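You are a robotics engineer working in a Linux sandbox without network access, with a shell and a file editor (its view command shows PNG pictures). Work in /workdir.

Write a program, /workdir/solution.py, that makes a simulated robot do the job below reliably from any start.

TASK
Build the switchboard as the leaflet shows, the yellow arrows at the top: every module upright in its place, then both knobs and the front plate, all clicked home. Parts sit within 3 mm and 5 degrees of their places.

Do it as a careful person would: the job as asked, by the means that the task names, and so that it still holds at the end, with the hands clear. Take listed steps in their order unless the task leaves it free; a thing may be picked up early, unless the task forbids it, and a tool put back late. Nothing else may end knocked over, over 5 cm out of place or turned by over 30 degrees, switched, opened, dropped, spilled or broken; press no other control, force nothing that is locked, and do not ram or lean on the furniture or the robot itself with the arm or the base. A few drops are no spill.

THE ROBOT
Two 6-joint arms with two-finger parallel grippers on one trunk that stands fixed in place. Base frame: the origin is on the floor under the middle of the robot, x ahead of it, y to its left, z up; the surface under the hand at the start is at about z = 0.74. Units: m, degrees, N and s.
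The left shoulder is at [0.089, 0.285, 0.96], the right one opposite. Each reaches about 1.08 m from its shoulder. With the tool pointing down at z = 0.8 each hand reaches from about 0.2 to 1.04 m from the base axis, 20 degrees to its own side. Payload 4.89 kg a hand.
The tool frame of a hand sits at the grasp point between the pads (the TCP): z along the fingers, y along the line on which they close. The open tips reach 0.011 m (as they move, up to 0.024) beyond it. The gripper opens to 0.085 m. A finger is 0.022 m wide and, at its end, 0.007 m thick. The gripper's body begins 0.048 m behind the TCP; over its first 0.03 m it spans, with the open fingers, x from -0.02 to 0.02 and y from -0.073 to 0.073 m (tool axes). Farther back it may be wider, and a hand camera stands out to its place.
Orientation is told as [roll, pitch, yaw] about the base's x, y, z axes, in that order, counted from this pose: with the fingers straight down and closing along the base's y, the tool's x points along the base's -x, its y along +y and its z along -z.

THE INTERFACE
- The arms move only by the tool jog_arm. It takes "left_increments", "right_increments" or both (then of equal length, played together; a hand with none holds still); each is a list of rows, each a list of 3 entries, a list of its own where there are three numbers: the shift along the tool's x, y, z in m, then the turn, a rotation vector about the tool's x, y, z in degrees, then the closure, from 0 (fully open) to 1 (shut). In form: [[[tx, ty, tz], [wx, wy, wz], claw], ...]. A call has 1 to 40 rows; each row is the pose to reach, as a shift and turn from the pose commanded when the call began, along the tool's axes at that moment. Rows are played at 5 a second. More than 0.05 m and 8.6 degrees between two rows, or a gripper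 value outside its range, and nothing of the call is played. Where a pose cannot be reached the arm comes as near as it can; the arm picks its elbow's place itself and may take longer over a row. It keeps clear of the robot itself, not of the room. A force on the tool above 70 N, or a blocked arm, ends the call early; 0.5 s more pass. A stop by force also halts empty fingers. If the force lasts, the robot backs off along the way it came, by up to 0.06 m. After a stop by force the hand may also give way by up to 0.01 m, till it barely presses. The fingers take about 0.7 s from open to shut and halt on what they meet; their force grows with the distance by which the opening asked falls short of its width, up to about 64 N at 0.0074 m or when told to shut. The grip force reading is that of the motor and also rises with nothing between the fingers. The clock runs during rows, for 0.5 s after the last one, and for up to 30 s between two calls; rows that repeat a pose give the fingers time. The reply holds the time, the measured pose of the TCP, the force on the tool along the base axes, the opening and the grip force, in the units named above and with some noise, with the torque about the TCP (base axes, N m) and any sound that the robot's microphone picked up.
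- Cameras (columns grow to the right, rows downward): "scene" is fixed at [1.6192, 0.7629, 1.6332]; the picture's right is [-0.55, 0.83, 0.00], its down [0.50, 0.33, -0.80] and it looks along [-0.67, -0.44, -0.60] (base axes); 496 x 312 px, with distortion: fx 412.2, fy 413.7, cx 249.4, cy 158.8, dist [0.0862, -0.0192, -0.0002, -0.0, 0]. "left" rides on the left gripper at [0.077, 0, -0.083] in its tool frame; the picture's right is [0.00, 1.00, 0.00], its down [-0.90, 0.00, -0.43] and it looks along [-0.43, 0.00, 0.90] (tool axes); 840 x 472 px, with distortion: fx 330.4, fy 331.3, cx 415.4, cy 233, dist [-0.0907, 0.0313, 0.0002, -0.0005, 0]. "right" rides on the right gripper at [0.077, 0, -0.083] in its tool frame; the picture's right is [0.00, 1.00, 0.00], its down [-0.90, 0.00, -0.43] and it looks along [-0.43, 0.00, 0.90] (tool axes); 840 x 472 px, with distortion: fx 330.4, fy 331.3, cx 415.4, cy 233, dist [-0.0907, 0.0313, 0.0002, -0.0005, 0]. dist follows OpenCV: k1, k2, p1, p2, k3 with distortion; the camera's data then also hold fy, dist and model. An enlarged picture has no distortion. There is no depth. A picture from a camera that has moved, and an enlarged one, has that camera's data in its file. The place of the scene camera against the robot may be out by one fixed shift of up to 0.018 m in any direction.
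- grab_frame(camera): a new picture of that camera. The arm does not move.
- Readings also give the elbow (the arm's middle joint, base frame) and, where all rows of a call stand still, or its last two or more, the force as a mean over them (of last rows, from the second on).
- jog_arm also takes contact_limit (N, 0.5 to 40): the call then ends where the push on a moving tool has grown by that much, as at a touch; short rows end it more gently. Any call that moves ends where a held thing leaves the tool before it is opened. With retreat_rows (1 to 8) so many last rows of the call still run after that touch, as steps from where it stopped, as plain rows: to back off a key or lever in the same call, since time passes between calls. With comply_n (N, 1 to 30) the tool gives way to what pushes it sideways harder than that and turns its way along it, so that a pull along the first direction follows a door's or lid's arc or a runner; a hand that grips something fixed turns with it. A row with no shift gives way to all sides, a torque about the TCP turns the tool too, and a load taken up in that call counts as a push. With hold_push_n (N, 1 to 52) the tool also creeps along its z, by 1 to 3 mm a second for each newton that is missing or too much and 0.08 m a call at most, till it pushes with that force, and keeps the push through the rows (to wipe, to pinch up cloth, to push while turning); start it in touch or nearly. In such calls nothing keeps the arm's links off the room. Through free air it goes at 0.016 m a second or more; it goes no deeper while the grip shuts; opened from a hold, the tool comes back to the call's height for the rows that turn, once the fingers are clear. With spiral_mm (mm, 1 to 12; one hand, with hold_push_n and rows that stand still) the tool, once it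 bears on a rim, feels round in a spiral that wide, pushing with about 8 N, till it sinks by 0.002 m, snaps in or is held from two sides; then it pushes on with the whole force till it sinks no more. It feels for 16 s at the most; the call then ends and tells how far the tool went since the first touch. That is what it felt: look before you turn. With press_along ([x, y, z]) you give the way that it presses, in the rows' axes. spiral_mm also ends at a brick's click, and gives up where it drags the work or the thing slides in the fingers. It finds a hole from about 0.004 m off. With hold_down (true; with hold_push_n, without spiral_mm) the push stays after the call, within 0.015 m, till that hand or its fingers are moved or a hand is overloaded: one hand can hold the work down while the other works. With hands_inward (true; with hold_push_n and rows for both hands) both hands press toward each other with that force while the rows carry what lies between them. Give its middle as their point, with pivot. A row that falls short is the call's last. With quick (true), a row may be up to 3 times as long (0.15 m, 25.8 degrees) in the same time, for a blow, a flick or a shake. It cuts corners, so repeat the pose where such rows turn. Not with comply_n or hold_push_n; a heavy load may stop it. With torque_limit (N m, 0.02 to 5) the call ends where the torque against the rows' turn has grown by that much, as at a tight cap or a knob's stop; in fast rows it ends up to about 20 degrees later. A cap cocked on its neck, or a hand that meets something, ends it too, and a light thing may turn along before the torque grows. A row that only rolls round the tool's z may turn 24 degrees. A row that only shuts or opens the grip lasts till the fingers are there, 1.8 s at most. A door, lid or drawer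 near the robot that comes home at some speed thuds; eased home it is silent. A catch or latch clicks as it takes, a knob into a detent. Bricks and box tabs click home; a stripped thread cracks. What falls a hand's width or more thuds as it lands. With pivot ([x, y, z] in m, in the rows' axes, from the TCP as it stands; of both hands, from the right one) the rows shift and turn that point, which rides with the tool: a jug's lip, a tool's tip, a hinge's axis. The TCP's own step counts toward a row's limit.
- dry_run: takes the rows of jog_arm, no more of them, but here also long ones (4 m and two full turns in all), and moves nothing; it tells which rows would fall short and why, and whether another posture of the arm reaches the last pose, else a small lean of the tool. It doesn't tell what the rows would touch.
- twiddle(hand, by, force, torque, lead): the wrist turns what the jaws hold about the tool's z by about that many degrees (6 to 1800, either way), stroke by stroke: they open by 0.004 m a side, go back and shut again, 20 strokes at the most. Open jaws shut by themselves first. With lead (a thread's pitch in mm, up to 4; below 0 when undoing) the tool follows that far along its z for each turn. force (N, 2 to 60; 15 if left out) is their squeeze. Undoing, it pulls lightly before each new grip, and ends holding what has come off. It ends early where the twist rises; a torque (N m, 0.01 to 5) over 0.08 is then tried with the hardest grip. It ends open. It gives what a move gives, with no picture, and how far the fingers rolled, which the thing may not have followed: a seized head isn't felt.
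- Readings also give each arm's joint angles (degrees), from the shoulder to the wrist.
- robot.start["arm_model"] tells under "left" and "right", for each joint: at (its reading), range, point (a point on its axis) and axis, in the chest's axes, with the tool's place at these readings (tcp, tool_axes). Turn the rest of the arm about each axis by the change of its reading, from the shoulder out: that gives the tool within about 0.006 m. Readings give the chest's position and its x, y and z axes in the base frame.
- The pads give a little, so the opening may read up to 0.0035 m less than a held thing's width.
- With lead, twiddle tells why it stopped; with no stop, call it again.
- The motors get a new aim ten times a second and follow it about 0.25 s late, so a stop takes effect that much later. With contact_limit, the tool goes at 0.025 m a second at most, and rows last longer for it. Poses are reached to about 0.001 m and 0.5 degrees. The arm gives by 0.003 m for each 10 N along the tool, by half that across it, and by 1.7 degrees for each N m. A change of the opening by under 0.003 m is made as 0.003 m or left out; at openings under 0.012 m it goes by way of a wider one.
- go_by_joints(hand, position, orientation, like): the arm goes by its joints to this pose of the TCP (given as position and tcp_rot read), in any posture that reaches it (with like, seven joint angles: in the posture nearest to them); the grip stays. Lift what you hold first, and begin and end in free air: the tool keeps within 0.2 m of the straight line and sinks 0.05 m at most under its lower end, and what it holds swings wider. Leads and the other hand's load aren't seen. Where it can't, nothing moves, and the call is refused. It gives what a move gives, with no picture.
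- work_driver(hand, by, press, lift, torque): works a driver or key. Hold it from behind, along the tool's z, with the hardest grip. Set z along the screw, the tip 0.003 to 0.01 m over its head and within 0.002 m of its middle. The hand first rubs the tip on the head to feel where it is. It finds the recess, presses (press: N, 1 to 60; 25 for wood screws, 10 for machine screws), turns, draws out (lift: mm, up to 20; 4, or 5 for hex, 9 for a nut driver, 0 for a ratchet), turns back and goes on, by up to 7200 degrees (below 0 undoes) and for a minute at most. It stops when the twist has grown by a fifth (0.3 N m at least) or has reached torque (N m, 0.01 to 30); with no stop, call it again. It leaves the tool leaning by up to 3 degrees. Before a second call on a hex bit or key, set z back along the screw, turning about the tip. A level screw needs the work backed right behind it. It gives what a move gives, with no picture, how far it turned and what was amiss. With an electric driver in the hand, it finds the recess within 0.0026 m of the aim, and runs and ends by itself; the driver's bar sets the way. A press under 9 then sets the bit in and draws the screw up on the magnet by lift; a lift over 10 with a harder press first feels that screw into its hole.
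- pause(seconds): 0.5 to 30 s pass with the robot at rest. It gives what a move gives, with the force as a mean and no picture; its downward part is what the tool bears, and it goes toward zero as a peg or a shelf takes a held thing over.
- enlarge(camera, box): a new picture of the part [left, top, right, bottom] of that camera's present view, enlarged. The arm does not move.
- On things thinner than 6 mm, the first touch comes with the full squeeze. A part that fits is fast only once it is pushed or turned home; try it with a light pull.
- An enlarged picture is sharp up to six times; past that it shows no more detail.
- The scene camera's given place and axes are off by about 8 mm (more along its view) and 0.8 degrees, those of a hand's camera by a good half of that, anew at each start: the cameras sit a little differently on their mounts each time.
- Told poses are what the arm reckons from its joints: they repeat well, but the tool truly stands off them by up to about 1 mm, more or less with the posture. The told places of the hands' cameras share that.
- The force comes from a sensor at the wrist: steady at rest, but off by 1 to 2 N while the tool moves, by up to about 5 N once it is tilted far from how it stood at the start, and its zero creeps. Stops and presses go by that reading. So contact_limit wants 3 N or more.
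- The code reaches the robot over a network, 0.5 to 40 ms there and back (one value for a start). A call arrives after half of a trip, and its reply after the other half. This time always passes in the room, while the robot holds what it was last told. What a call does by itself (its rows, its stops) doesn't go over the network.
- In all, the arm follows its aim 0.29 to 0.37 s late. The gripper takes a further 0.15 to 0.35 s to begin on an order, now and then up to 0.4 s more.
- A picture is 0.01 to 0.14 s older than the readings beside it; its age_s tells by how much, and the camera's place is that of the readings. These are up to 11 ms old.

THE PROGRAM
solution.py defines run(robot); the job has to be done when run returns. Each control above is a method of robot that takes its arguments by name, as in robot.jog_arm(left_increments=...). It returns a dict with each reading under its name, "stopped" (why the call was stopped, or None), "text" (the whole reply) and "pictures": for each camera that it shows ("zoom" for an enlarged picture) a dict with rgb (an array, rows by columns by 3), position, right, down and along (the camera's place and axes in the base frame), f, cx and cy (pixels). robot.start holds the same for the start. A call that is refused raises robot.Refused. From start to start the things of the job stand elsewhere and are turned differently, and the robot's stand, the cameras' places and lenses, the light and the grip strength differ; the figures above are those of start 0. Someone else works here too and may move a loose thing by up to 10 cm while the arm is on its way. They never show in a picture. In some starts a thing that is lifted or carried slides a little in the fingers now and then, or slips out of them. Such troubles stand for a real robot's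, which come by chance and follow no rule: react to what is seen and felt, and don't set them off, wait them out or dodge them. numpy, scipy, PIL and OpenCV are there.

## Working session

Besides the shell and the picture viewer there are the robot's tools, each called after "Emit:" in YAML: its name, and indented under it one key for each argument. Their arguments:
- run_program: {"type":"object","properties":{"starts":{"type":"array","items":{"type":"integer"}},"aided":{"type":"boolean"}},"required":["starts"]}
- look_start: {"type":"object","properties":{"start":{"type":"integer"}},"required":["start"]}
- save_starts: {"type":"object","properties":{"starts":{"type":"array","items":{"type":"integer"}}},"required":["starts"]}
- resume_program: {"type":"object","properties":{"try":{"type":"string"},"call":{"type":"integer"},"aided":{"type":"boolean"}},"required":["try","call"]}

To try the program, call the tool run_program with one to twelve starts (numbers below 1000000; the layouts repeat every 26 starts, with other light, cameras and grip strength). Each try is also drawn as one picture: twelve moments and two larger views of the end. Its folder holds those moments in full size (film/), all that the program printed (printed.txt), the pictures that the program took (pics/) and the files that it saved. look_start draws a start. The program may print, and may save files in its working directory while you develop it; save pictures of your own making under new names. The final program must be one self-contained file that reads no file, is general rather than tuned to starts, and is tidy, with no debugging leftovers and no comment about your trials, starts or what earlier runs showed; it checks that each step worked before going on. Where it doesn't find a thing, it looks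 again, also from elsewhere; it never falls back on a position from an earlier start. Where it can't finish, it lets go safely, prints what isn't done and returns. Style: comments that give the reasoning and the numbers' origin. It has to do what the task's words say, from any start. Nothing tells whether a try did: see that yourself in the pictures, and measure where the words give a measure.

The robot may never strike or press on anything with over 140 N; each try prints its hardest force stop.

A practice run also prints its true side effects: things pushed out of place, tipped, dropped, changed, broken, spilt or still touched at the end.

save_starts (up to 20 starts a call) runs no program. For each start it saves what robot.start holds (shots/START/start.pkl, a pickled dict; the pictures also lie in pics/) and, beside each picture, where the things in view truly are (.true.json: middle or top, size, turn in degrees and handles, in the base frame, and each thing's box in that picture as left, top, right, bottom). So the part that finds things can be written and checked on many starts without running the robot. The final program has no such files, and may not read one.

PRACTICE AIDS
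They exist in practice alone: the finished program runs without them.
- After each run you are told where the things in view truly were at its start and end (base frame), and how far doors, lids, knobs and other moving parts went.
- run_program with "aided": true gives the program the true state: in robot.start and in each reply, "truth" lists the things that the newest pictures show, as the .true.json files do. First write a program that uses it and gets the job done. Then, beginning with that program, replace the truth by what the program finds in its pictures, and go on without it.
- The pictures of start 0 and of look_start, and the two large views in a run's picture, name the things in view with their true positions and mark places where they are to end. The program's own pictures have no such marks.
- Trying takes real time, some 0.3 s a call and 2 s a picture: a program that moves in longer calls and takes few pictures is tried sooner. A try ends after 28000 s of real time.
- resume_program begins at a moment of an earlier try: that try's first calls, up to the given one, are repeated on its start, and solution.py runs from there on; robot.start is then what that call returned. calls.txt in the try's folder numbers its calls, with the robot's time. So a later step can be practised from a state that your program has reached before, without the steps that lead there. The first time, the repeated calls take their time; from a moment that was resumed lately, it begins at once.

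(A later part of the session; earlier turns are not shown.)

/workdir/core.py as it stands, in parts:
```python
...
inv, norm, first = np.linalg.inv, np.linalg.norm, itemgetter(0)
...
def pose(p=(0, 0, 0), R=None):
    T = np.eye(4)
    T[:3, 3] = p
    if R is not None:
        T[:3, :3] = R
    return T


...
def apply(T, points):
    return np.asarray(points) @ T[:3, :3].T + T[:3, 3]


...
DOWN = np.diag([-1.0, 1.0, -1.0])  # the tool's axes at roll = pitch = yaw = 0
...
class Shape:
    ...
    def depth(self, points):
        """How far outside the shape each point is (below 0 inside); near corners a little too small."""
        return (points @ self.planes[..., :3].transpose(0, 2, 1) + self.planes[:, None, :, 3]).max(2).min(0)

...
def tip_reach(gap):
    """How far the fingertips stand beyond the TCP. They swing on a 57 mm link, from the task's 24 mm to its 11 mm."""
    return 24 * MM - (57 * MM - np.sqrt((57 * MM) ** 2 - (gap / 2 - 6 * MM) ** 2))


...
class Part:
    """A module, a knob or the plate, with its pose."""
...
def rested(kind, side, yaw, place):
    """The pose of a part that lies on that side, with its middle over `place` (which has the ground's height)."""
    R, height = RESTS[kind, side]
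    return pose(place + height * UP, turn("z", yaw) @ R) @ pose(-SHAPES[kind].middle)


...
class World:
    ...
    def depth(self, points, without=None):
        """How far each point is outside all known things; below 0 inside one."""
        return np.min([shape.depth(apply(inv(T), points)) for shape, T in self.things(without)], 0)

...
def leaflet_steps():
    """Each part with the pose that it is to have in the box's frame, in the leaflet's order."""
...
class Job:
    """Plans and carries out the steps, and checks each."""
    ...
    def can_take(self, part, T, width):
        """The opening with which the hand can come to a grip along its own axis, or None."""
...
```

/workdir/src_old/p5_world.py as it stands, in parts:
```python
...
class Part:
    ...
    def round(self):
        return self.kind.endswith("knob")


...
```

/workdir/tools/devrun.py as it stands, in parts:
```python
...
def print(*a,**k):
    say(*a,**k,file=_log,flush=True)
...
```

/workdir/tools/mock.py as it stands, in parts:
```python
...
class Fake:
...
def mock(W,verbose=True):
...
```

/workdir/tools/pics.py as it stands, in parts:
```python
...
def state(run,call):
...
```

```bash
cd /workdir && cat > tools/f2.py <<'E'
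from pics import *
import mock,time,core
np.set_printoptions(precision=2,suppress=True,linewidth=200)
w,S=state('030_start52',293); w.loose=[]
rng=np.random.default_rng(1)
J=Job(mock.Fake()); J.world=w; J.hand.world=w; vars(J.hand.reach).update(S['reach']); J.arm.aim=pose([0.8,0.25,1.0],DOWN)
steps=leaflet_steps(); found=0; n=0
while n<int(sys.argv[1]):
    k=rng.choice([3,7,8,11,12]); w.fitted=steps[:k]; step=steps[k]
    T=w.box@rested(step.kind,'end',rng.choice([90,270])+rng.normal(0,25),np.array([rng.uniform(step.T[0,3],0.06),step.T[1,3]+rng.uniform(-0.01,0.01),0.003]))
    p=Part(step.kind,T,True); w.loose=[]
    d=w.depth(apply(T,p.shape.rim)).min()
    if not -0.0005<d<0.002: continue
    n+=1; w.loose=[p]; c=apply(inv(w.box)@T,p.shape.corners)*1e3; t=time.time(); J.hand.attempt=1
    plan=J.plan(p,step)
    s=''
    if plan:
        L=inv(w.box)@plan.T; strict=J.can_take(p,plan.T,plan.width)
        s=f'{"pinch" if plan.spot is None else "ready"} {"strict" if strict else "feel"} w={plan.width*1e3:.1f} tips={apply(L,[0,0,tip_reach(plan.width)])*1e3} y={L[:3,1]} z={L[:3,2]}'
    print(k+1,c.min(0).round(),c.max(0).round(1),s,round(time.time()-t,1))
E
cd tools; python3 f2.py 16
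```

```text
8 [ 29. -16.   3.] [68.3 10.3 48.5] pinch feel w=21.9 tips=[40.38 -3.27 45.15] y=[ 0.19 -0.98  0.  ] z=[-0.01 -0.   -1.  ] 6.5
4 [15. 63.  3.] [53.5 86.7 48.5] pinch feel w=21.9 tips=[38.1  75.23 44.92] y=[-0.12 -0.99  0.  ] z=[ 0.1  -0.01 -0.99] 5.2
12 [-14. -75.   3.] [ 26.9 -45.8  48.5] pinch strict w=22.6 tips=[ 11.69 -59.68  47.44] y=[-0.68 -0.73 -0.05] z=[-0.25  0.3  -0.92] 6.8
13 [ 27. -72.   3.] [ 65.2 -48.4  48.5] pinch feel w=21.9 tips=[ 43.11 -59.68  44.74] y=[ 0.12 -0.99  0.  ] z=[ 0.05  0.01 -1.  ] 8.5
13 [ 22. -72.   3.] [ 61.6 -45.4  48.5] pinch feel w=21.9 tips=[ 39.23 -59.24  44.74] y=[-0.2  -0.98  0.  ] z=[ 0.05 -0.01 -1.  ] 9.5
13 [ 16. -69.   3.] [ 54.5 -45.2  48.5] pinch strict w=28.6 tips=[ 34.97 -64.99  42.27] y=[0.99 0.11 0.12] z=[ 0.13 -0.03 -0.99] 5.8
9 [ 13. -19.   3.] [52.1  4.9 48.5] pinch feel w=21.9 tips=[24.34 -7.04 45.15] y=[-0.11 -0.99  0.  ] z=[-0.01  0.   -1.  ] 6.9
4 [22. 56.  3.] [62.9 86.5 48.5] pinch strict w=23.9 tips=[40.85 76.26 47.91] y=[ 0.79 -0.61  0.  ] z=[ 0.28  0.36 -0.89] 5.7
4 [-3. 50.  3.] [34.7 72.9 48.5] pinch feel w=22.7 tips=[14.33 61.82 44.74] y=[ 0.06 -1.    0.  ] z=[-0.06 -0.   -1.  ] 6.6
13 [ -2. -82.   3.] [ 38.9 -51.5  48.5] pinch feel w=21.9 tips=[ 23.88 -65.99  44.69] y=[ 0.36 -0.93  0.  ] z=[-0.02 -0.01 -1.  ] 9.8
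9 [  1. -19.   3.] [41.9 12.9 48.5] pinch feel w=23.2 tips=[19.08 -2.6  44.45] y=[-0.27 -0.96  0.  ] z=[ 0.03 -0.01 -1.  ] 10.3
4 [-3. 47.  3.] [37.7 83.5 48.5]  10.8
13 [  9. -85.   3.] [ 50.1 -51.5  48.5] pinch strict w=21.9 tips=[ 17.64 -62.79  51.53] y=[0.48 0.87 0.  ] z=[-0.63  0.35 -0.69] 5.4
12 [ -4. -88.   3.] [ 36.8 -56.9  48.5] pinch strict w=37.6 tips=[ 15.92 -65.2   38.22] y=[-0.99  0.16  0.  ] z=[ 0.01  0.06 -1.  ] 5.2
12 [ -0. -88.   3.] [ 40.9 -53.9  48.5] pinch strict w=38.5 tips=[ 22.03 -68.55  35.6 ] y=[-1.   0.1  0. ] z=[ 0.01  0.14 -0.99] 4.4
8 [ 12. -10.   3.] [52.7 20.5 48.5] pinch strict w=36.3 tips=[31.38  1.22 40.32] y=[ 0.98 -0.19  0.  ] z=[ 0.    0.03 -1.  ] 5.0
```

```bash
cd /workdir && ls && ls tools src && wc -l src/* solution.py final_026.py && diff <(cat final_026.py) solution.py | head -300
```

```text
core.py
data
final_026.py
pics
runs
shots
solution.py
src
src_017
src_018
src_020
src_026
src_old
start0
tools
view
src:
p1_base.py
p2_shapes.py
p3_vision.py
p4_arm.py
p5_world.py
p6_hand.py
p7_job.py

tools:
a1.py
a2.py
a3.py
a4.py
a5.py
a6.py
a7.py
a8.py
a9.py
b1.py
b2.py
b3.py
b4.py
b5.py
b6.py
build.sh
c1.py
c10.py
c2.py
c3.py
c4.py
c5.py
c6.py
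c7.py
c7_plate.py
c8.py
c9.py
cal1.py
dev.py
devrun.py
drops.py
e1.py
e2.py
e3.py
e4.py
e5.py
e6.py
e7.py
e8.py
f1.py
f2.py
geo.py
ib.py
inbox.py
kin.py
leaf.py
lg.sh
lib0.py
m1.py
m2.py
m3.py
m4.py
m5.py
mem.py
mkstate.sh
mock.py
pics.py
reg.py
res.py
res2.py
res3.py
rs.py
sheet.py
shw.py
state.py
sub.py
summ.py
t1.py
t2.py
t3.py
t4.py
t5.py
t6.py
upto.py
vis.py
    95 src/p1_base.py
   229 src/p2_shapes.py
   312 src/p3_vision.py
   155 src/p4_arm.py
   322 src/p5_world.py
   206 src/p6_hand.py
   669 src/p7_job.py
  1969 solution.py
  1929 final_026.py
  5886 total
916a917,929
>     def depth(self, points, without=None):
>         """How far each point is outside all known things; below 0 inside one."""
>         return np.min([shape.depth(apply(inv(T), points)) for shape, T in self.things(without)], 0)
> 
>     def way_to_room(self, part):
>         """The shift that leads a part downhill on a map of what stands around it, blurred over 2 cm."""
>         shifts = np.moveaxis(np.mgrid[-80:81:2, -80:81:2, 15:46:14], 0, -1) * MM
>         taken = self.depth(shifts.reshape(-1, 3) + [*part.middle[:2], self.bench], part) < 0
>         crowding, at = gaussian_filter(taken.reshape(shifts.shape[:3]).max(2) * 1.0, 10), (40, 40)
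>         for _ in range(20):
>             at = min(product(*[(k, k - 1, k + 1) for k in at]), key=crowding.item)
>         return shifts[at][0] * [1, 1, 0]
> 
1313a1327
> FEEL = 2.5 * MM  # how far short of a pinch the fingertips may meet something
1553c1567
<         raise Trouble(f"no way to take the {kind}")
---
>         raise Trouble(f"the {kind} had to be dragged free" if self.drag(part) else f"no way to take the {kind}")
1558a1573
>         pinch = plan.seat is None and plan.spot is None
1561,1562c1576,1579
<             hand.withdraw(before)
<             raise Trouble(f"the fingers met something on the way to the {part.kind}")
---
>             if not pinch or norm(arm.pose[:3, 3] - T[:3, 3]) > FEEL + 1.5 * MM:
>                 hand.withdraw(before)
>                 raise Trouble(f"the fingers met something on the way to the {part.kind}")
>             T = arm.pose
1564d1580
<         pinch = plan.seat is None and plan.spot is None
1660c1676
<         """Any grip that can lift a small part out of where it is."""
---
>         """Any grip that can lift a small part out of where it is; at worst, with the fingertips down on what hems it in."""
1662,1663c1678,1680
<         for T, width, _ in sorted(options, key=lambda grip: grip[2] + awkwardness(grip[0]) / 2 + self.effort(grip[0])):
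<             opening = self.can_take(part, T, width)
---
>         options = sorted(options, key=lambda grip: grip[2] + awkwardness(grip[0]) / 2 + self.effort(grip[0]))
>         for short, (T, width, _) in product((0, FEEL), options):
>             opening = self.can_take(part, backed(T, short), width)
1673a1691,1713
> 
>     def drag(self, part):
>         """Slides a part that is hemmed in to where it has more room, with the shut fingertips on its top.
> 
>         Returns whether it did.
>         """
>         world, hand, arm = self.world, self.hand, self.arm
>         way, things, skin = world.way_to_room(part), world.things(without=part), apply(part.T, part.shape.skin)
>         if norm(way) < 5 * MM or skin[:, 2].min() > world.bench + 8 * MM:  # one that lies on something would fall off
>             return False
>         tops = skin[skin[:, 2] > skin[:, 2].max() - 4 * MM]
>         tops = tops[np.argsort(norm((tops - part.middle)[:, :2], axis=1))][::5]
>         yaws = sorted(heading(world.box[:, 0]) + np.arange(0, 360, 90), key=lambda yaw: abs(wrap(yaw - hand_yaw(arm.aim))))
>         for pitch, point, yaw in product(either_way((0, 15, 30)), tops, yaws):
>             T = with_tips_at(point, hand_axes(yaw, pitch), 0)
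>             if all(hand.room(shifted(raised(T, by), t * way), 0, things) > 1.5 * MM for by in (0, 0.05) for t in (0, 1)):
>                 hand.go(raised(T, 0.05), 0)
>                 hand.check(arm.move(raised(T, 0.01)))
>                 if hand.touch(-0.015 * UP):
>                     arm.move(shifted(arm.aim, way), step=0.003, hold_push_n=6, press_along=(-arm.aim[2, :3]).tolist())
>                 hand.withdraw(raised(arm.aim, 0.05))
>                 return True
>         return False
```

```bash
cd /workdir && cat src/p7_job.py
```

```text
# ---------------------------------------------------------------- the job

# The leaflet's board, row by row from the yellow arrows down and from left to right.
ROWS = [["two-way switch", "light switch", "light switch", "light switch", "bell push", "two-way switch"],
        ["fan regulator", "light switch", "light switch", "dimmer"],
        ["five-pin insert", "power switch", "charger", "five-pin insert"]]
KNOBS = [("white knob", "fan regulator"), ("black knob", "dimmer")]
# Position, yaw and pitch of views that together cover what the left hand can reach of the bench.
SURVEY = [(0.50, 0.38, 1.12, 0, 10), (0.50, 0.06, 1.12, 0, 10), (0.70, 0.08, 1.12, 0, 0), (0.78, 0.12, 1.10, 0, -28),
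          (0.80, 0.40, 1.10, 0, -25), (0.70, 0.40, 1.12, 0, 0), (0.72, 0.27, 1.10, -70, -35)]
TRIES = 12  # for one step; each begins with a new look, from other sides
FEEL = 2.5 * MM  # how far short of a pinch the fingertips may meet something
PROUD = 1.0  # mm by which a part that is home stands off what it sits on
# The hand's pose, the width held, the opening to come with, and where the part goes: to a seat or a spot on the bench.
Plan = namedtuple("Plan", "T width opening seat spot")


def leaflet_steps():
    """Each part with the pose that it is to have in the box's frame, in the leaflet's order."""
    steps = []
    for y, row in zip((ROW_PITCH, 0, -ROW_PITCH), ROWS):
        x = -3 * PITCH
        for kind in row:
            width = PITCH * round(2 * SHAPES[kind].high[0] / MM / PITCH)
            steps.append(Part(kind, pose(np.array([x + width / 2, y, BOX_TOP - NECK + PROUD]) * MM)))
            x += width
    dials = {step.kind: step.T for step in steps}
    steps += [Part(knob, raised(dials[dial], (FACE + PROUD) * MM)) for knob, dial in KNOBS]
    return steps + [Part("front plate", pose((BOX_TOP + PROUD) * MM * UP))]


def either_way(values):
    return [sign * value for value in values for sign in ((-1, 1) if value else (1,))]


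def awkwardness(T):
    """How far the hand is tilted, in degrees; a tilt that brings the camera down counts for more."""
    return np.degrees(np.arccos(min(1, -T[2, 2]))) * (1.2 if T[2, 0] < 0 else 1)


def closing_along(way, pitch):
    """The hand's axes with the jaws closing along a direction, and tilted about it."""
    return turn("z", heading(way) - 90) @ turn("x", np.degrees(np.arcsin(way[2]))) @ hand_axes(0, pitch)


def grips(part, bench, pitches, anyhow=False):
    """Hand poses that close on a part, each with the width held and a cost in degrees.

    To be fitted, a module is taken by the ends of its head; only to be moved, also crosswise.
    """
    if part.flat:
        yield from plate_grips(part, pitches, anyhow)
        return
    if part.round:  # lying, it is taken near its top, so that the fingers clear the bench once it stands
        holds = [(turn("z", a) @ X, KNOB_HEIGHT * (0.5 if part.upright else 0.8), 0) for a in range(0, 180, 15)]
    else:
        holds = [(Y, (NECK + FACE) / 2, 0), (X, (NECK + FACE) / 2, 20)][:1 + anyhow]
    for axis, height, cost in holds:
        width = np.ptp(part.shape.corners @ axis)
        for way in (part.T[:3, :3] @ axis, part.T[:3, :3] @ -axis):
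            for pitch in pitches if abs(way[2]) < (0.15 if part.round else 0.75) else ():
                R = closing_along(way, pitch)
                tips = apply(part.T, height * MM * UP) + 2.5 * MM * R[:, 2]
                tips[2] = max(tips[2], bench + (2 + 11 * abs(R[2, 0])) * MM)  # the pad's lower corner clears the bench
                yield pose(tips - tip_reach(width) * R[:, 2], R), width, cost


def pinches(part, seed):
    """For a part that is hemmed in: grips drawn at random, on whatever faces, edges or corners the pads can reach."""
    shape, random = part.shape, np.random.default_rng(seed)
    skin, normals = apply(part.T, np.vstack([shape.skin, shape.rim])), shape.normals @ part.T[:3, :3].T
    for _ in range(6000):
        way = random.choice(normals) if random.random() < 0.5 else turn("z", random.uniform(0, 360)) @ X
        R = closing_along(way * random.choice([-0.999, 0.999]), random.normal(0, 20))
        tips = random.choice(skin) + R @ [random.normal(0, 4 * MM), 0, 2.5 * MM]
        x, y, z = (local := (skin - tips) @ R).T
        between, beside = (abs(x) < 10 * MM) & (z < -MM), (abs(x) < 14 * MM) & (z < 3 * MM)
        if R[2, 2] > -0.65 or between.sum() < 20 or z.min() < -35 * MM:  # farther back, the fingers' links would meet it
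            continue
        ends = y[between].min(), y[between].max()
        pads = [local[between & (abs(y - end) < 0.7 * MM)][:, ::2] for end in ends]
        # It holds the better, the more squarely the two touched patches face each other and the less it widens beside them.
        skew, widening = cdist(*pads).min() / np.ptp(ends), np.ptp(y[beside]) - np.ptp(ends)
        if skew < 0.6 and widening < 4 * MM:
            T = pose(tips + R @ [0, np.mean(ends), -tip_reach(np.ptp(ends))], R)
            yield T, np.ptp(ends), 150 * skew + 15 * widening / MM + 60 / min(map(len, pads)) ** 0.5


def plate_grips(part, pitches, anyhow):
    """The plate is held by a divider; only to be moved, as near to its middle as the arm reaches.

    The pads need 4 mm of its 8, and the arm may stop 1.5 mm high. To be fitted it is held no deeper than that, as
    the fingertips will meet the modules' rockers; fallen, it is held higher still, as it may lie on them.
    """
    height = 3.5 if part.astray else 1.5 if anyhow else 2.4  # of the fingertips over its underside
    for offset in either_way((0, 12, 24, 36, 48)) if anyhow else [0]:
        for pitch, y, yaw in product(pitches, (-ROW_PITCH / 2, ROW_PITCH / 2), (0, 180)):
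            point = apply(part.T, np.array([offset, y, height]) * MM)
            T = with_tips_at(point, part.T[:3, :3] @ hand_axes(yaw, pitch), DIVIDER * MM)
            yield T, DIVIDER * MM, 2 * abs(offset)


def press_spots(part):
    """Where to press a part that is in its place (in the box's frame), each with the fingers' opening."""
    if part.flat:  # the middles of its dividers, then nearer to their ends
        spots = [([x, y * ROW_PITCH / 2, PLATE_THICK], 0) for x in (0, -50, 50) for y in (-1, 1)]
    elif part.round:
        spots = [([0, 0, KNOB_HEIGHT], 0)]
    else:  # the head's two ends, clear of rocker and shaft
        spots = [([0, 0, FACE], LENGTH - 5)]
    return [(apply(part.T, MM * np.array(point)), gap * MM) for point, gap in spots]


class Job:
    """Plans and carries out the steps, and checks each."""

    def __init__(self, robot):
        self.robot, self.world = robot, World()
        self.hand = Hand(robot, self.world)
        self.arm = self.hand.arm
        self.to_do, self.is_set_up = leaflet_steps(), False
        self.clicks_before = 0  # the count of clicks when the last step was done

    # ---- finding things

    def survey(self):
        views = []
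        for *position, yaw, pitch in SURVEY:
            self.hand.go(pose(position, hand_axes(yaw, pitch)))
            views.append(self.hand.look())
        return views

    def take_stock(self, views):
        """Finds the leaflet, the plate and the small parts afresh. The last view is too flat for small things."""
        self.world.find_leaflet(views)
        if not any(part.flat for part in self.world.fitted):
            self.world.find_plate(views)
        for view in views[:-1]:
            self.world.observe(view)
        self.review()
        print('stock', [(p.kind, p.middle.round(3).tolist(), int(p.upright)) for p in self.world.loose], 'missing', self.missing())

    def balance(self):
        """For each kind, how many more parts are known to lie about than are still needed."""
        counts = Counter(part.kind for part in self.world.loose)
        counts.subtract(step.kind for step in self.to_do if step not in self.world.fitted)
        return counts

    def missing(self):
        return list(-self.balance())

    def review(self):
        """A kind that is there too often shows that some part was mistaken, so each of that kind gets a close look."""
        for part in list(self.world.loose):
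            if self.balance()[part.kind] > 0 and not part.astray:
                for view in self.hand.look_at(part.middle, 0.24):
                    self.world.confirm(part, view)

    def set_up(self):
        """Parks the right arm, finds the box, tunes the camera on it, and finds the parts."""
        world, hand, arm = self.world, self.hand, self.arm
        right = Arm(self.robot, "right")
        right.move(pose([*right.aim[:2, 3], 1.13], DOWN), rest=0)
        right.move(pose([0.33, -0.48, 1.15], DOWN))
        arm.move(pose([*arm.aim[:2, 3], 1.12], DOWN))
        views = self.survey()
        hand.wood = np.median([view.wood for view in views], 0)
        world.map_bench(views)
        world.find_box(views)
        world.find_leaflet(views)
        close = []  # pictures from all round tell the camera's error apart from the box's place
        for yaw, pitches in [(-130, (-15, 0)), (-60, (0, -15)), (10, (-30, -15)), (80, (-20, 0)), (150, (0, -15))]:
            close += hand.look_at(self.box_top(), 0.27, yaws=(yaw - 20, yaw, yaw + 20), pitches=pitches)
        world.box, _ = fit(BOX, world.box, close + views, world.surroundings(), FLAT + [0, 0, 2 * MM, 0, 0, 0],
                           (12, 9, 6, 4, 2.5, 1.5), mount=MOUNT_PLAY)
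        # Pictures tell heights least well, so the fingertips feel the top of one of the box's bars.
        T = hand.over(apply(world.box, np.array([0, ROW_PITCH / 2, BOX_TOP + 2]) * MM), 0, self.along_rows())
        hand.go(raised(T, 0.05), 0)
        hand.check(arm.move(T))
        if not hand.touch(-0.016 * UP):
            raise Trouble("the box isn't where it was seen")
        world.bench = world.box[2, 3] = hand.lowest() - BOX_TOP * MM
        hand.withdraw(raised(T, 0.06))
        world.box, share = fit(BOX, world.box, close + views, world.surroundings(), reaches=(2, 1.2, 0.8), mount=MOUNT_PLAY)
        print('cal', len(close), round(share, 2), world.bench)
        if share < 0.6 or len(close) < 3:
            raise Trouble("the pictures of the box don't agree")
        hand.mount = inv(close[0].told) @ close[0].camera
        # Its edges are the same both ways round; the yellow label with the arrows tells which end is the top.
        world.box = max([world.box, spun(world.box, 180)], key=lambda T: sum(likeness(BOX, T, view)[0] for view in close))
        self.take_stock(views)
        self.is_set_up = True

    def box_top(self):
        return apply(self.world.box, BOX_TOP * MM * UP)

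    def along_rows(self):
        """The hand's yaws at which its jaws close across the box's rows."""
        return [heading(self.world.box[:, 0]) + a for a in (0, 180)]

    def look_at_box(self):
        """A picture of the box, which is measured in it; None if it isn't there."""
        for view in self.hand.look_at(self.box_top(), 0.27):
            if self.world.follow_box(view, (6, 4, 2.5, 1.5, 0.8)):
                return view
        return None

    def search_near(self, spot):
        """Looks for missing parts from several sides of a spot."""
        views = self.hand.look_at(spot, 0.31, count=4)
        for view in views:
            self.world.observe(view)
        self.review()
        for kind in self.missing() if len(views) > 1 else ():
            if SHAPES[kind] is not PLATE:  # that is too large for such close pictures
                self.world.find_astray(kind, views, spot)

    # ---- taking and putting down

    def can_take(self, part, T, width):
        """The opening with which the hand can come to a grip along its own axis, or None."""
        things, need = self.world.things(without=part), MM if part.astray else 2.5 * MM
        if min(self.hand.reach.margin(P) for P in (T, raised(T, CARRY))) < 3:
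            return None
        for opening in (width + 12 * MM, width + 7 * MM):
            if all(self.hand.room(backed(T, by), opening, things) > need + by / 10 for by in (0, 0.02, 0.045, STAND_OFF)):
                return opening
        return None

    def approach(self, part, step):
        """Brings the hand in front of a part, planning anew after each close look. Returns the part and the plan."""
        world, hand, arm, kind = self.world, self.hand, self.arm, part.kind
        hidden = False  # from where the hand comes; then the picture from elsewhere has to do
        for looks in range(4):
            plan = self.plan(part, step)
            if plan:
                before = backed(plan.T, STAND_OFF)
                if looks and norm(before[:3, 3] - arm.aim[:3, 3]) < 0.025 and angle_between(before, arm.aim) < 16:
                    return part, plan
                hand.go(before, plan.opening)
                if looks > (0 if part.astray or hidden else 2):
                    return part, plan
                view = hand.look()
                hidden = not (part.flat or part.astray or world.in_plain_view(part, view, world.things(without=part)))
                views = hand.look_at(part.middle, 0.22) if hidden else [view]
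            else:  # from afar it may have been seen wrongly
                views = [] if looks else hand.look_at(part.middle, 0.33 if part.flat else 0.22)
            if not views:
                break
            part = world.confirm(part, views[0])
            world.observe(views[0])
            if part is None or part.kind != kind:
                raise Trouble(f"the {kind} isn't where it was")
        raise Trouble(f"the {kind} had to be dragged free" if self.drag(part) else f"no way to take the {kind}")

    def take(self, part, plan):
        """Closes on a part, checks its width, and lifts it."""
        world, hand, arm = self.world, self.hand, self.arm
        T, width, opening, before = plan.T, plan.width, plan.opening, backed(plan.T, STAND_OFF)
        pinch = plan.seat is None and plan.spot is None
        hand.check(arm.move(backed(T, 0.035), opening))
        if arm.move(T, step=0.005, contact_limit=5):
            if not pinch or norm(arm.pose[:3, 3] - T[:3, 3]) > FEEL + 1.5 * MM:
                hand.withdraw(before)
                raise Trouble(f"the fingers met something on the way to the {part.kind}")
            T = arm.pose
        # The plate's weight pries at the grip, and a pinched part may turn and get narrower: both take the hardest grip.
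        arm.play([T], 0 if part.flat or pinch else width - SQUEEZE)
        # The pads give, so the opening may read up to 3.5 mm under the width.
        if not (12 * MM if pinch else width - 4.5 * MM) < arm.gap < width + 1.5 * MM:
            hand.let_go(opening)
            hand.withdraw(before)
            raise Trouble(f"the fingers didn't close on the {part.kind}")
        print('took', part.kind, part.middle, arm.gap, round(awkwardness(T)))
        world.loose.remove(part)
        centred_at = (inv(T) @ part.T)[1, 3]  # the jaws have pushed it there
        part.T, part.astray = inv(arm.pose) @ part.T, False
< truncated lines 280-378 >
...nd self.hand.attempt % 2:
            ways.reverse()
        return next(filter(None, (way(part, step) for way in ways)), None)

    def drag(self, part):
        """Slides a part that is hemmed in to where it has more room, with the shut fingertips on its top.

        Returns whether it did.
        """
        world, hand, arm = self.world, self.hand, self.arm
        way, things, skin = world.way_to_room(part), world.things(without=part), apply(part.T, part.shape.skin)
        print('way', way * 1e3, (skin[:, 2].min() - world.bench) * 1e3)
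        if norm(way) < 5 * MM or skin[:, 2].min() > world.bench + 8 * MM:  # one that lies on something would fall off
            return False
        tops = skin[skin[:, 2] > skin[:, 2].max() - 4 * MM]
        tops = tops[np.argsort(norm((tops - part.middle)[:, :2], axis=1))][::5]
        yaws = sorted(heading(world.box[:, 0]) + np.arange(0, 360, 90), key=lambda yaw: abs(wrap(yaw - hand_yaw(arm.aim))))
        for pitch, point, yaw in product(either_way((0, 15, 30)), tops, yaws):
            T = with_tips_at(point, hand_axes(yaw, pitch), 0)
            if all(hand.room(shifted(raised(T, by), t * way), 0, things) > 1.5 * MM for by in (0, 0.05) for t in (0, 1)):
                print('drag', (point - part.middle) * 1e3, pitch, yaw)
                hand.go(raised(T, 0.05), 0)
                hand.check(arm.move(raised(T, 0.01)))
                if hand.touch(-0.015 * UP):
                    arm.move(shifted(arm.aim, way), step=0.003, hold_push_n=6, press_along=(-arm.aim[2, :3]).tolist())
                hand.withdraw(raised(arm.aim, 0.05))
                return True
        return False

    def put_down(self, S, slack=6 * MM):
        """Sets the load on the bench in the pose S; `slack` is how much sooner than thought it may touch."""
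        hand, arm, load = self.hand, self.arm, self.hand.held
        hand.go(raised(S @ inv(load.T), CARRY))
        hand.look_at_load()
        T = S @ inv(load.T)
        hand.check(arm.move(raised(T, 0.045), rest=0))
        hand.touch(-0.05 * UP)
        print('put', (arm.pose[2, 3] - T[2, 3]) * 1e3)
        if arm.pose[2, 3] > T[2, 3] + slack:
            raise Trouble(f"something is in the way of the {load.kind}")
        hand.let_go(arm.gap + 12 * MM)
        load.T = S
        self.world.loose.append(load)
        hand.withdraw(backed(arm.aim, STAND_OFF))

    def set_aside(self):
        """Puts the load down as it hangs, on the side away from the box, which may have been moved."""
        world, hand, load, now = self.world, self.hand, self.hand.held, self.arm.pose @ self.hand.held.T
        lowest = min(apply(now, load.shape.corners)[:, 2].min(), hand.lowest() - 2 * MM)
        under = np.array([*apply(now, load.shape.middle)[:2], lowest])
        for place, yaw in product(self.free_places(load, HOME - [0.12, 0.1, 0]), either_way((0, 60, 120, 180))):
            S = pose(place, turn("z", yaw)) @ shifted(now, -under)
            if self.can_leave(load, S, S @ inv(load.T), self.arm.gap):
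                self.put_down(S, 0.025)
                if not load.flat:  # it may have toppled
                    world.loose.remove(load)
                    for view in hand.look_at(place, 0.27):
                        world.observe(view)
                return
        raise Trouble(f"no place to put the {load.kind}")

    def fetch(self, step):
        """Takes a part for the step, first standing it up or moving it if need be. Returns its seat."""
        for _ in range(5):
            parts = [part for part in self.world.loose if part.kind == step.kind]
            parts = [part for part in parts if part.astray] or sorted(parts, key=lambda part: -part.T[2, 2])
            if not parts:
                raise Trouble(f"no {step.kind} is to be seen")
            easy = (part for way in (self.grip_for_seat, self.grip_to_ready) for part in parts if way(part, step))
            part, plan = self.approach(next(easy, parts[0]) if parts[1:] else parts[0], step)
            self.take(part, plan)
            if plan.seat is not None:
                return plan.seat
            if plan.spot is not None:
                self.put_down(plan.spot)
            else:
                self.set_aside()
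        raise Trouble(f"the {step.kind} won't stand ready")

    def draw_box(self, step):
        """Slides the box 4 cm toward the arm, if a hand that is tilted by 10 degrees at most can't reach the seat."""
        world, hand, arm = self.world, self.hand, self.arm
        seated = Part(step.kind, world.box @ step.T)
        if any(hand.reach.margin(raised(T, CARRY)) > 0 for T, _, _ in grips(seated, world.bench, (0, -10, 10))):
            return
        if not self.look_at_box():
            raise Trouble("the box isn't where it was")
        inward, walls = heading(hand.reach.base - world.box[:3, 3]), lattice(BOX_ROOM_BLOCK, 8)
        ways = [0.04 * turn("z", inward + a) @ X for a in either_way((0, 20, 40, 60))]
        ways = [way for way in ways if all(shape.depth(apply(inv(T) @ shifted(world.box, way), walls)).min() > 4 * MM
                                           for shape, T in world.surroundings())]
        # It is held by one of its bars or by the head of a fitted module, as near to its middle as can be.
        holds = [(np.array([x * PITCH, y * ROW_PITCH, BOX_TOP - 5]) * MM, BOX_BAR) for x in (-2, 0, 2) for y in (-0.5, 0.5)]
        holds += [(apply(part.T, (NECK + 3) * MM * UP), LENGTH) for part in world.fitted if not part.round]
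        holds.sort(key=lambda hold: norm(hold[0][:2]))
        yaws = sorted(self.along_rows(), key=lambda yaw: abs(wrap(yaw - hand_yaw(arm.aim))))
        for way, pitch, (point, width), yaw in product(ways[:1], either_way((0, 15, 30)), holds, yaws):
            T = with_tips_at(apply(world.box, point), hand_axes(yaw, pitch), width * MM)
            opening = self.can_take(seated, T, width * MM)
            if opening and hand.room(shifted(T, way), opening, world.surroundings()) > 4 * MM:
                hand.go(backed(T, 0.04), opening)
                if not arm.move(T, step=0.005, contact_limit=5):
                    arm.play([T], width * MM - SQUEEZE)
                    arm.move(shifted(T, way), step=0.005, contact_limit=15)
                    world.box = shifted(world.box, (arm.pose - T)[:3, 3] * [1, 1, 0])
                    hand.let_go(opening)
                hand.withdraw(backed(arm.aim, 0.06))
                if not self.look_at_box():
                    raise Trouble("the box didn't come along")
                return

    # ---- fitting

    def lower_onto(self, seat):
        """Measures load and board in one picture, and lowers the load until it touches.

        Returns the hand's pose for the seat.
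        """
        world, hand, load = self.world, self.hand, self.hand.held
        # The heights over its seat at which it just clears the knobs and modules, the shaft, or the modules' heads.
        clear = [0.032, 0.016] if load.flat else [0.016] if load.round else [0.038]
        for height in clear:
            hand.go(raised(world.box @ seat @ inv(load.T), height + (0.004 if height < clear[0] else 0.015)))
            view, seen = hand.look_at_load()
            if not seen:
                raise Trouble(f"the {load.kind} doesn't sit as it was taken")
            if not world.follow_box(view):
                raise Trouble("the box isn't where it was")
        T = world.box @ seat @ inv(load.T)
        hand.settle(raised(T, clear[-1]), (0.4 if load.flat or load.round else 0.8) * MM)
        hand.touch(-(clear[-1] + 0.003) * UP, 5)
        print('proud', (self.arm.pose[2, 3] - T[2, 3]) * 1e3)
        return T

    def insert(self, step):
        """Brings a module into its slot or a knob onto its shaft, and pushes it with the hardest grip."""
        hand, arm = self.hand, self.arm
        self.draw_box(step)
        seat = self.fetch(step)
        for _ in range(3):
            T = self.lower_onto(seat)
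            if arm.pose[2, 3] < T[2, 3] + (8 if step.round else 12) * MM:  # on the rim it would stand at 11 or 21 mm
                break
            hand.withdraw(raised(arm.aim, 0.03))
        else:
            raise Trouble(f"the {step.kind} doesn't go in")
        arm.play([arm.aim], 0)
        hand.push_down()
        print('pushed', (arm.pose[2, 3] - T[2, 3]) * 1e3)
        hand.let_go(2 * step.shape.high[1] + 7 * MM)
        self.world.fitted.append(step)
        hand.withdraw(raised(T, 0.05))

    def lay_plate(self, step):
        """Sets the plate's windows over the modules; from there it sinks by its own weight."""
        world, hand = self.world, self.hand
        T = self.lower_onto(self.fetch(step))
        plate = hand.held
        hand.let_go((DIVIDER + 7) * MM)
        hand.withdraw(raised(T, 0.06))
        plate.T, plate.astray = world.box @ raised(step.T, 4 * MM), True
        judge(plate, hand.look_at(self.box_top(), 0.27, count=2), world.things(), (5, 3, 2, 1.2, 0.8))
        heights = apply(inv(world.box @ step.T) @ plate.T, centred(0.19, 0.23, 0))[:, 2]
        print('plate lies', heights * 1e3, (inv(world.box) @ plate.T)[:2, 3] * 1e3, plate.share)
        if plate.share < 0.55 or heights.max() > 6 * MM:  # on a module's head it would stand at 10 mm
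            raise Trouble("the plate hasn't sunk")
        world.fitted.append(step)

    def sits_in(self, part, step):
        """Whether a part has only to be pressed down to be home."""
        off = inv(self.world.box @ step.T) @ part.T
        corners = step.shape.corners
        moved = apply(off if not step.round else spun(off, -heading(off[:, 0])), corners) - corners
        return abs(moved[:, :2]).max() < 2 * MM and abs(moved[:, 2]).max() < 6 * MM

    def press(self, point, gap):
        """Presses with the fingertips on a point given in the box's frame."""
        hand = self.hand
        if not self.look_at_box():
            raise Trouble("the box isn't where it was")
        T = raised(hand.over(apply(self.world.box, point), gap, self.along_rows()), 0.01)
        hand.go(raised(T, 0.03), gap)
        hand.settle(T, 0.5 * MM)
        if not hand.touch(-0.02 * UP):
            raise Trouble("there is nothing to press")
        print('press at', (hand.lowest() - self.world.bench - point[2]) * 1e3)
        hand.push_down()
        print('pressed', (hand.lowest() - self.world.bench - point[2]) * 1e3, self.arm.clicks - self.clicks_before)
        hand.withdraw(raised(T, 0.03))

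    def do(self, step):
        """Fits a part, and presses it until it is heard to click home."""
        for part in self.world.loose:
            if part.kind == step.kind and self.sits_in(part, step):  # it fell into its place
                self.world.loose.remove(part)
                self.world.fitted.append(step)
                break
        if step not in self.world.fitted:
            (self.lay_plate if step.flat else self.insert)(step)
        # While a click is missing it is pressed, twice if need be; then the earlier parts, as one may have popped loose.
        spots = [spot for part in [step, *reversed(self.world.fitted)] for spot in press_spots(part)]
        for k, (point, gap) in enumerate(spots):
            if self.arm.clicks <= self.clicks_before or step.flat and k < 2:  # the plate gets both dividers pressed
                self.press(point, gap)
        if self.arm.clicks <= self.clicks_before:
            self.world.fitted.remove(step)
            raise Trouble(f"the {step.kind} doesn't click home")
        self.clicks_before = self.arm.clicks

    # ---- mishaps

    def free_hand(self):
        """Lifts the hand clear, and sets down what it still holds. Returns the spot on the bench that it was over."""
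        hand, arm = self.hand, self.arm
        arm.play([arm.aim])
        if not hand.holds():
            hand.held = None
        spot = np.array([*arm.pose[:2, 3], self.world.bench + 0.02])
        hand.withdraw(raised(arm.aim, np.clip(self.world.bench + 0.14 - arm.aim[2, 3], 0, CARRY)))
        if hand.held:
            self.set_aside()
        return spot

    def recover(self, thorough):
        """Frees the hand, and looks at what has changed: nearby first, then, if need be, everywhere."""
        world, hand = self.world, self.hand
        spot = self.free_hand()
        if not self.is_set_up:
            return
        near, box_seen = hand.look_at(spot, 0.33), self.look_at_box()
        world.loose = [part for part in world.loose if not part.astray]
        if box_seen:
            for view in near:
                world.observe(view)
            if self.missing():
                self.search_near(spot)
        print('recover', bool(box_seen), self.missing())
        if thorough or self.missing() or not box_seen:
            views = self.survey()
            if not box_seen and "front plate" in self.missing():  # it may have fallen onto the box and hide it
                world.find_plate(views)
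                box_seen = self.look_at_box()
            if not box_seen:
                world.find_box(views)
                if not self.look_at_box():
                    raise Trouble("the box isn't to be seen well")
            self.take_stock(views)
            for place in (world.box, world.stand):
                if self.missing() and place is not None:
                    self.search_near(apply(place, 0.03 * UP))

    def persist(self, action, *arguments):
        """Repeats an action until it goes without trouble."""
        for attempt in range(TRIES):
            self.hand.attempt = attempt
            try:
                if attempt:
                    self.recover(thorough=attempt % 4 == 0)
                return action(*arguments)
            except Trouble as trouble:
                print(f"Trouble: {trouble}")
        raise Trouble("too many tries")

    def build(self):
        self.persist(self.set_up)
        while self.to_do:
            print('==', self.to_do[0].kind)
            self.persist(self.do, self.to_do[0])
            self.to_do.pop(0)

    def leave(self):
        """Ends with the hand empty and clear of everything."""
        hand, arm = self.hand, self.arm
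        with suppress(Trouble):
            self.free_hand()
        with suppress(Trouble):
            if hand.held:  # no proper place was found for it, so it is lowered onto whatever is below
                arm.move(raised(arm.aim, self.world.bench - hand.lowest()), step=0.004, contact_limit=4)
                hand.let_go(arm.gap + 12 * MM)
                hand.withdraw(raised(arm.aim, CARRY))
        with suppress(Trouble):
            hand.go(pose(HOME, DOWN))


def run(robot):
    job = Job(robot)
    try:
        job.build()
        print("The switchboard is built.")
    except Exception as error:  # whatever it was, the hand mustn't be left holding or pressing something
        print(f"Not done ({error}):", ", ".join(step.kind for step in job.to_do))
    job.leave()
```

```bash
cd /workdir && cat tools/res3.py tools/mkstate.sh tools/build.sh tools/devrun.py tools/inbox.py tools/ib.py; ls runs | tail -30; ls runs/030_start52 | head -30
```

```text
def run(robot):
    S=pickle.loads(base64.b64decode(STATE))
    J=thaw(Logged(robot,CALL),S)
    try:
        J.world.loose=[p for p in J.world.loose if p.kind!='power switch']
        J.arm.opening=J.arm.gap
        J.recover(False)
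        for _ in range(1):
            print('==',J.to_do[0].kind); J.persist(J.do,J.to_do[0]); J.to_do.pop(0)
        print('Step done.')
    except Exception: print(traceback.format_exc())
    J.leave()
#!/bin/bash
# mkstate.sh pkl call
python3 -c "
import base64;open('/workdir/tools/state.py','w').write('\nCALL=$2\nSTATE=%r\n'%base64.b64encode(open('$1','rb').read()))"
#!/bin/bash
# with arguments: development build (keeps the single-quoted debug prints); without: the final file
cd /workdir; cat src/p*.py > core.py
if [ -n "$1" ]; then cat core.py "$@" > solution.py; else grep -v "^ *print('" core.py > solution.py; fi


import pickle, base64, time, traceback
np.set_printoptions(precision=4,suppress=True,linewidth=200)
def draw(view,things,name):
    im=view.rgb.copy()
    for shape,T in things:
        P=apply(T,shape.rim); s=view.clear(P,things)
        for u,v in view.project(P[s]): cv2.circle(im,(int(round(u*16)),int(round(v*16))),16,(0,255,0),-1,cv2.LINE_AA,4)
    cv2.imwrite(name,im[...,::-1])
def freeze(J,name):
    w=J.world; P=lambda ps:[(p.kind,p.T,p.astray) for p in ps]
    pickle.dump(dict(bench=w.bench,top=np.packbits(w.top),bare=np.packbits(w.bare),box=w.box,stand=w.stand,leaflet=w.leaflet,loose=P(w.loose),fitted=P(w.fitted),to_do=P(J.to_do),
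        mount=J.hand.mount,wood=J.hand.wood,held=P([J.hand.held]) if J.hand.held else None,opening=J.arm.opening,reach=vars(J.hand.reach)),open(name,'wb'))
def thaw(robot,S):
    Reach.__init__=lambda s,start: vars(s).update(S['reach'])
    J=Job(robot); w=J.world; P=lambda ps:[Part(*p) for p in ps]
    w.bench,w.box,w.stand,w.leaflet=S['bench'],S['box'],S['stand'],S['leaflet']
    w.top=np.unpackbits(S['top'])[:w.top.size].reshape(w.top.shape)>0
    w.bare=np.unpackbits(S.get('bare',S['top']))[:w.top.size].reshape(w.top.shape)>0
    steps=leaflet_steps(); n=len(S['fitted']); m=len(S['to_do'])
    w.loose,w.fitted,J.to_do=P(S['loose']),steps[:n],steps[len(steps)-m:]
    J.hand.mount,J.hand.wood,J.arm.opening=S['mount'],S['wood'],S['opening']
    J.hand.held=P(S['held'])[0] if S['held'] else None
    J.is_set_up=True
    return J
_log=open('log.txt','w')
say=print
def print(*a,**k):
    say(*a,**k,file=_log,flush=True)
class Logged:
    def __init__(s,r,n=0): s.r=r; s.start=r.start; s.Refused=r.Refused; s.n=n
    def enlarge(s,**k):
        s.n+=1; print(f'  #{s.n} look'); a=s.r.enlarge(**k); Logged.truth=a.get('truth'); return a
    def jog_arm(s,**k):
        s.n+=1; a=s.r.jog_arm(**k); rows=k.get('left_increments') or []
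        t=[l[:160] for l in a['text'].split('\n') if not l.startswith(('left','right','chest','time'))]
        print(f'  #{s.n}',a['time_s'],len(rows),np.round(rows[-1][0],4) if rows else '',{x:y for x,y in k.items() if 'incre' not in x and x!='press_along'} or '',a['left_position'],a['left_tcp_rot'],'F',a['left_contact_force'],a['left_wrist_torque'],a['left_finger_gap'],a['left_grip_force'],*t)
        return a
_persist=Job.persist
def persist(J,action,*a):
    if J.is_set_up: freeze(J,f's{17-len(J.to_do)}_{J.robot.n}.pkl')
    return _persist(J,action,*a)
Job.persist=persist
_build=Job.build
def build(J):
    try: _build(J)
    except Trouble: raise
    except Exception:
        print(traceback.format_exc()); raise
Job.build=build
_run=run
def run(robot):
    try: _run(Logged(robot))
    except Exception:
        print(traceback.format_exc()); raise
_recover=Job.recover
def recover(J,thorough):
    if J.is_set_up: freeze(J,f'r_{J.robot.n}.pkl')
    _recover(J,thorough)
Job.recover=recover
_astray=World.find_astray
def find_astray(W,kind,views,spot):
    try:
        tr=getattr(Logged,'truth',None) or []
        if isinstance(tr,dict): tr=tr.get('things',[])
        for t in tr:
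            if kind.split()[0] in t['name'] and norm(np.array(t['centre'])-spot)<0.2: print('true',t['name'],t['centre'],t['yaw'],t['tilt'])
    except Exception as e: print('truth?',e)
    _astray(W,kind,views,spot)
World.find_astray=find_astray

# practice only: lets modules fall through the open windows
def _rng(J):
    if not hasattr(J,'rng'): J.rng=np.random.default_rng(int(J.world.box[0,3]*1e7)); J.dropped=Counter()
    return J.rng
_lower=Job.lower_onto
def lower_onto(J,seat):
    hand,load=J.hand,J.hand.held
    r=_rng(J); n=18-len(J.to_do)
    if not J.dropped[n] and n in (2,3,4,8,9,12,13) and r.random()<0.8:
        J.dropped[n]+=1
        S=seat.copy(); S[0,3]=r.uniform(seat[0,3],0.055); S[1,3]+=r.choice([-1,1])*r.uniform(0.006,0.016)
        S=raised(J.world.box@spun(S,r.normal(0,25)),0.053)
        try: hand.go(S@inv(load.T))
        except Trouble: return _lower(J,seat)
        J.arm.play([J.arm.aim],J.arm.gap+0.012); J.hand.held=None; J.arm.play([J.arm.aim])
        raise Trouble(f'TEST DROP {load.kind}')
    return _lower(J,seat)
Job.lower_onto=lower_onto
_do=Job.do
def do(J,step):
    if len(J.to_do)<=4: raise SystemError('enough')
    return _do(J,step)
Job.do=do
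_fa=World.find_astray
def find_astray(W,kind,views,spot):
    n=len(W.loose); _fa(W,kind,views,spot)
    if len(W.loose)>n:
        p=W.loose[-1]; L=inv(W.box)@p.T; c=apply(L,p.shape.corners)*1e3
        print('INBOX' if c[:,2].min()<12 and abs(c[:,0]).max()<86 and abs(c[:,1]).max()<104 else 'ontop',c.min(0).round(),c.max(0).round(),'len',L[:3,1].round(2),'up',L[:3,2].round(2))
World.find_astray=find_astray
import sys,glob,re
for d in sorted(sum([glob.glob(f'/workdir/runs/{a}*') for a in sys.argv[1:]],[])):
    print(d.split('/')[-1]); step=0; out=[]; call=0; last=None
    for l in open(d+'/log.txt'):
        l=l.strip('\n')
        if l.startswith('  #'): call=l.split()[0][1:]
        elif l.startswith('=='):
            step+=1
            if out: print('  ',' '.join(out)); out=[]
        elif l.startswith('Trouble: TEST'): out.append(f'[{step} @{call}]')
        elif l.startswith(('INBOX','ontop')):
            v=[float(x) for x in re.findall(r'-?\d+\.\d*',l)]
            k='top' if l[0]=='o' else 'END' if abs(v[8])>0.9 else 'FOOT' if v[11]>0.9 else 'FACE' if v[11]<-0.9 else 'SIDE' if v[5]<29 else 'TILT'
            import math
            a=v[9:11] if k=='END' else v[6:8]
            s=k if k=='top' else f'{k}(x{v[0]:.0f}:{v[3]:.0f} y{v[1]:.0f}:{v[4]:.0f} z{v[5]:.0f} a{math.degrees(math.atan2(a[1],a[0]))%180:.0f})'
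            out.append(s if s!=last else '='); last=s
        elif l.startswith('Trouble'):
            out.append(next((b for a,b in [('dragged','drag'),('no way to take','noway'),('left the tool','slip'),('slipped','slip'),('met something','met'),("didn't close",'noclose'),('to be seen','unseen'),("isn't where",'moved'),('force','FORCE')] if a in l),l[9:50]))
        elif l.startswith('took') and out: out.append('took@'+call)
        elif l.startswith('Not done'): out.append(l[:22])
    print('  ',' '.join(out))
025_start55
025_start56
025_start57
025_start58
025_start59
025_start60
025_start61
025_start62
025_start63
026_start64
026_start65
026_start66
026_start67
026_start68
026_start69
026_start70
026_start71
026_start72
026_start73
026_start74
026_start75
027_start72
028_start72
029_start72
030_start52
030_start53
030_start55
030_start56
030_start60
030_start62
calls.txt
film
film.png
log.txt
pics
printed.txt
r_144.pkl
r_293.pkl
r_336.pkl
r_357.pkl
r_378.pkl
r_39.pkl
r_421.pkl
r_443.pkl
r_464.pkl
r_485.pkl
r_520.pkl
r_594.pkl
r_645.pkl
r_94.pkl
s0_31.pkl
s1_85.pkl
s2_135.pkl
s3_187.pkl
s4_202.pkl
s5_242.pkl
s6_269.pkl
s7_284.pkl
solution.py
```

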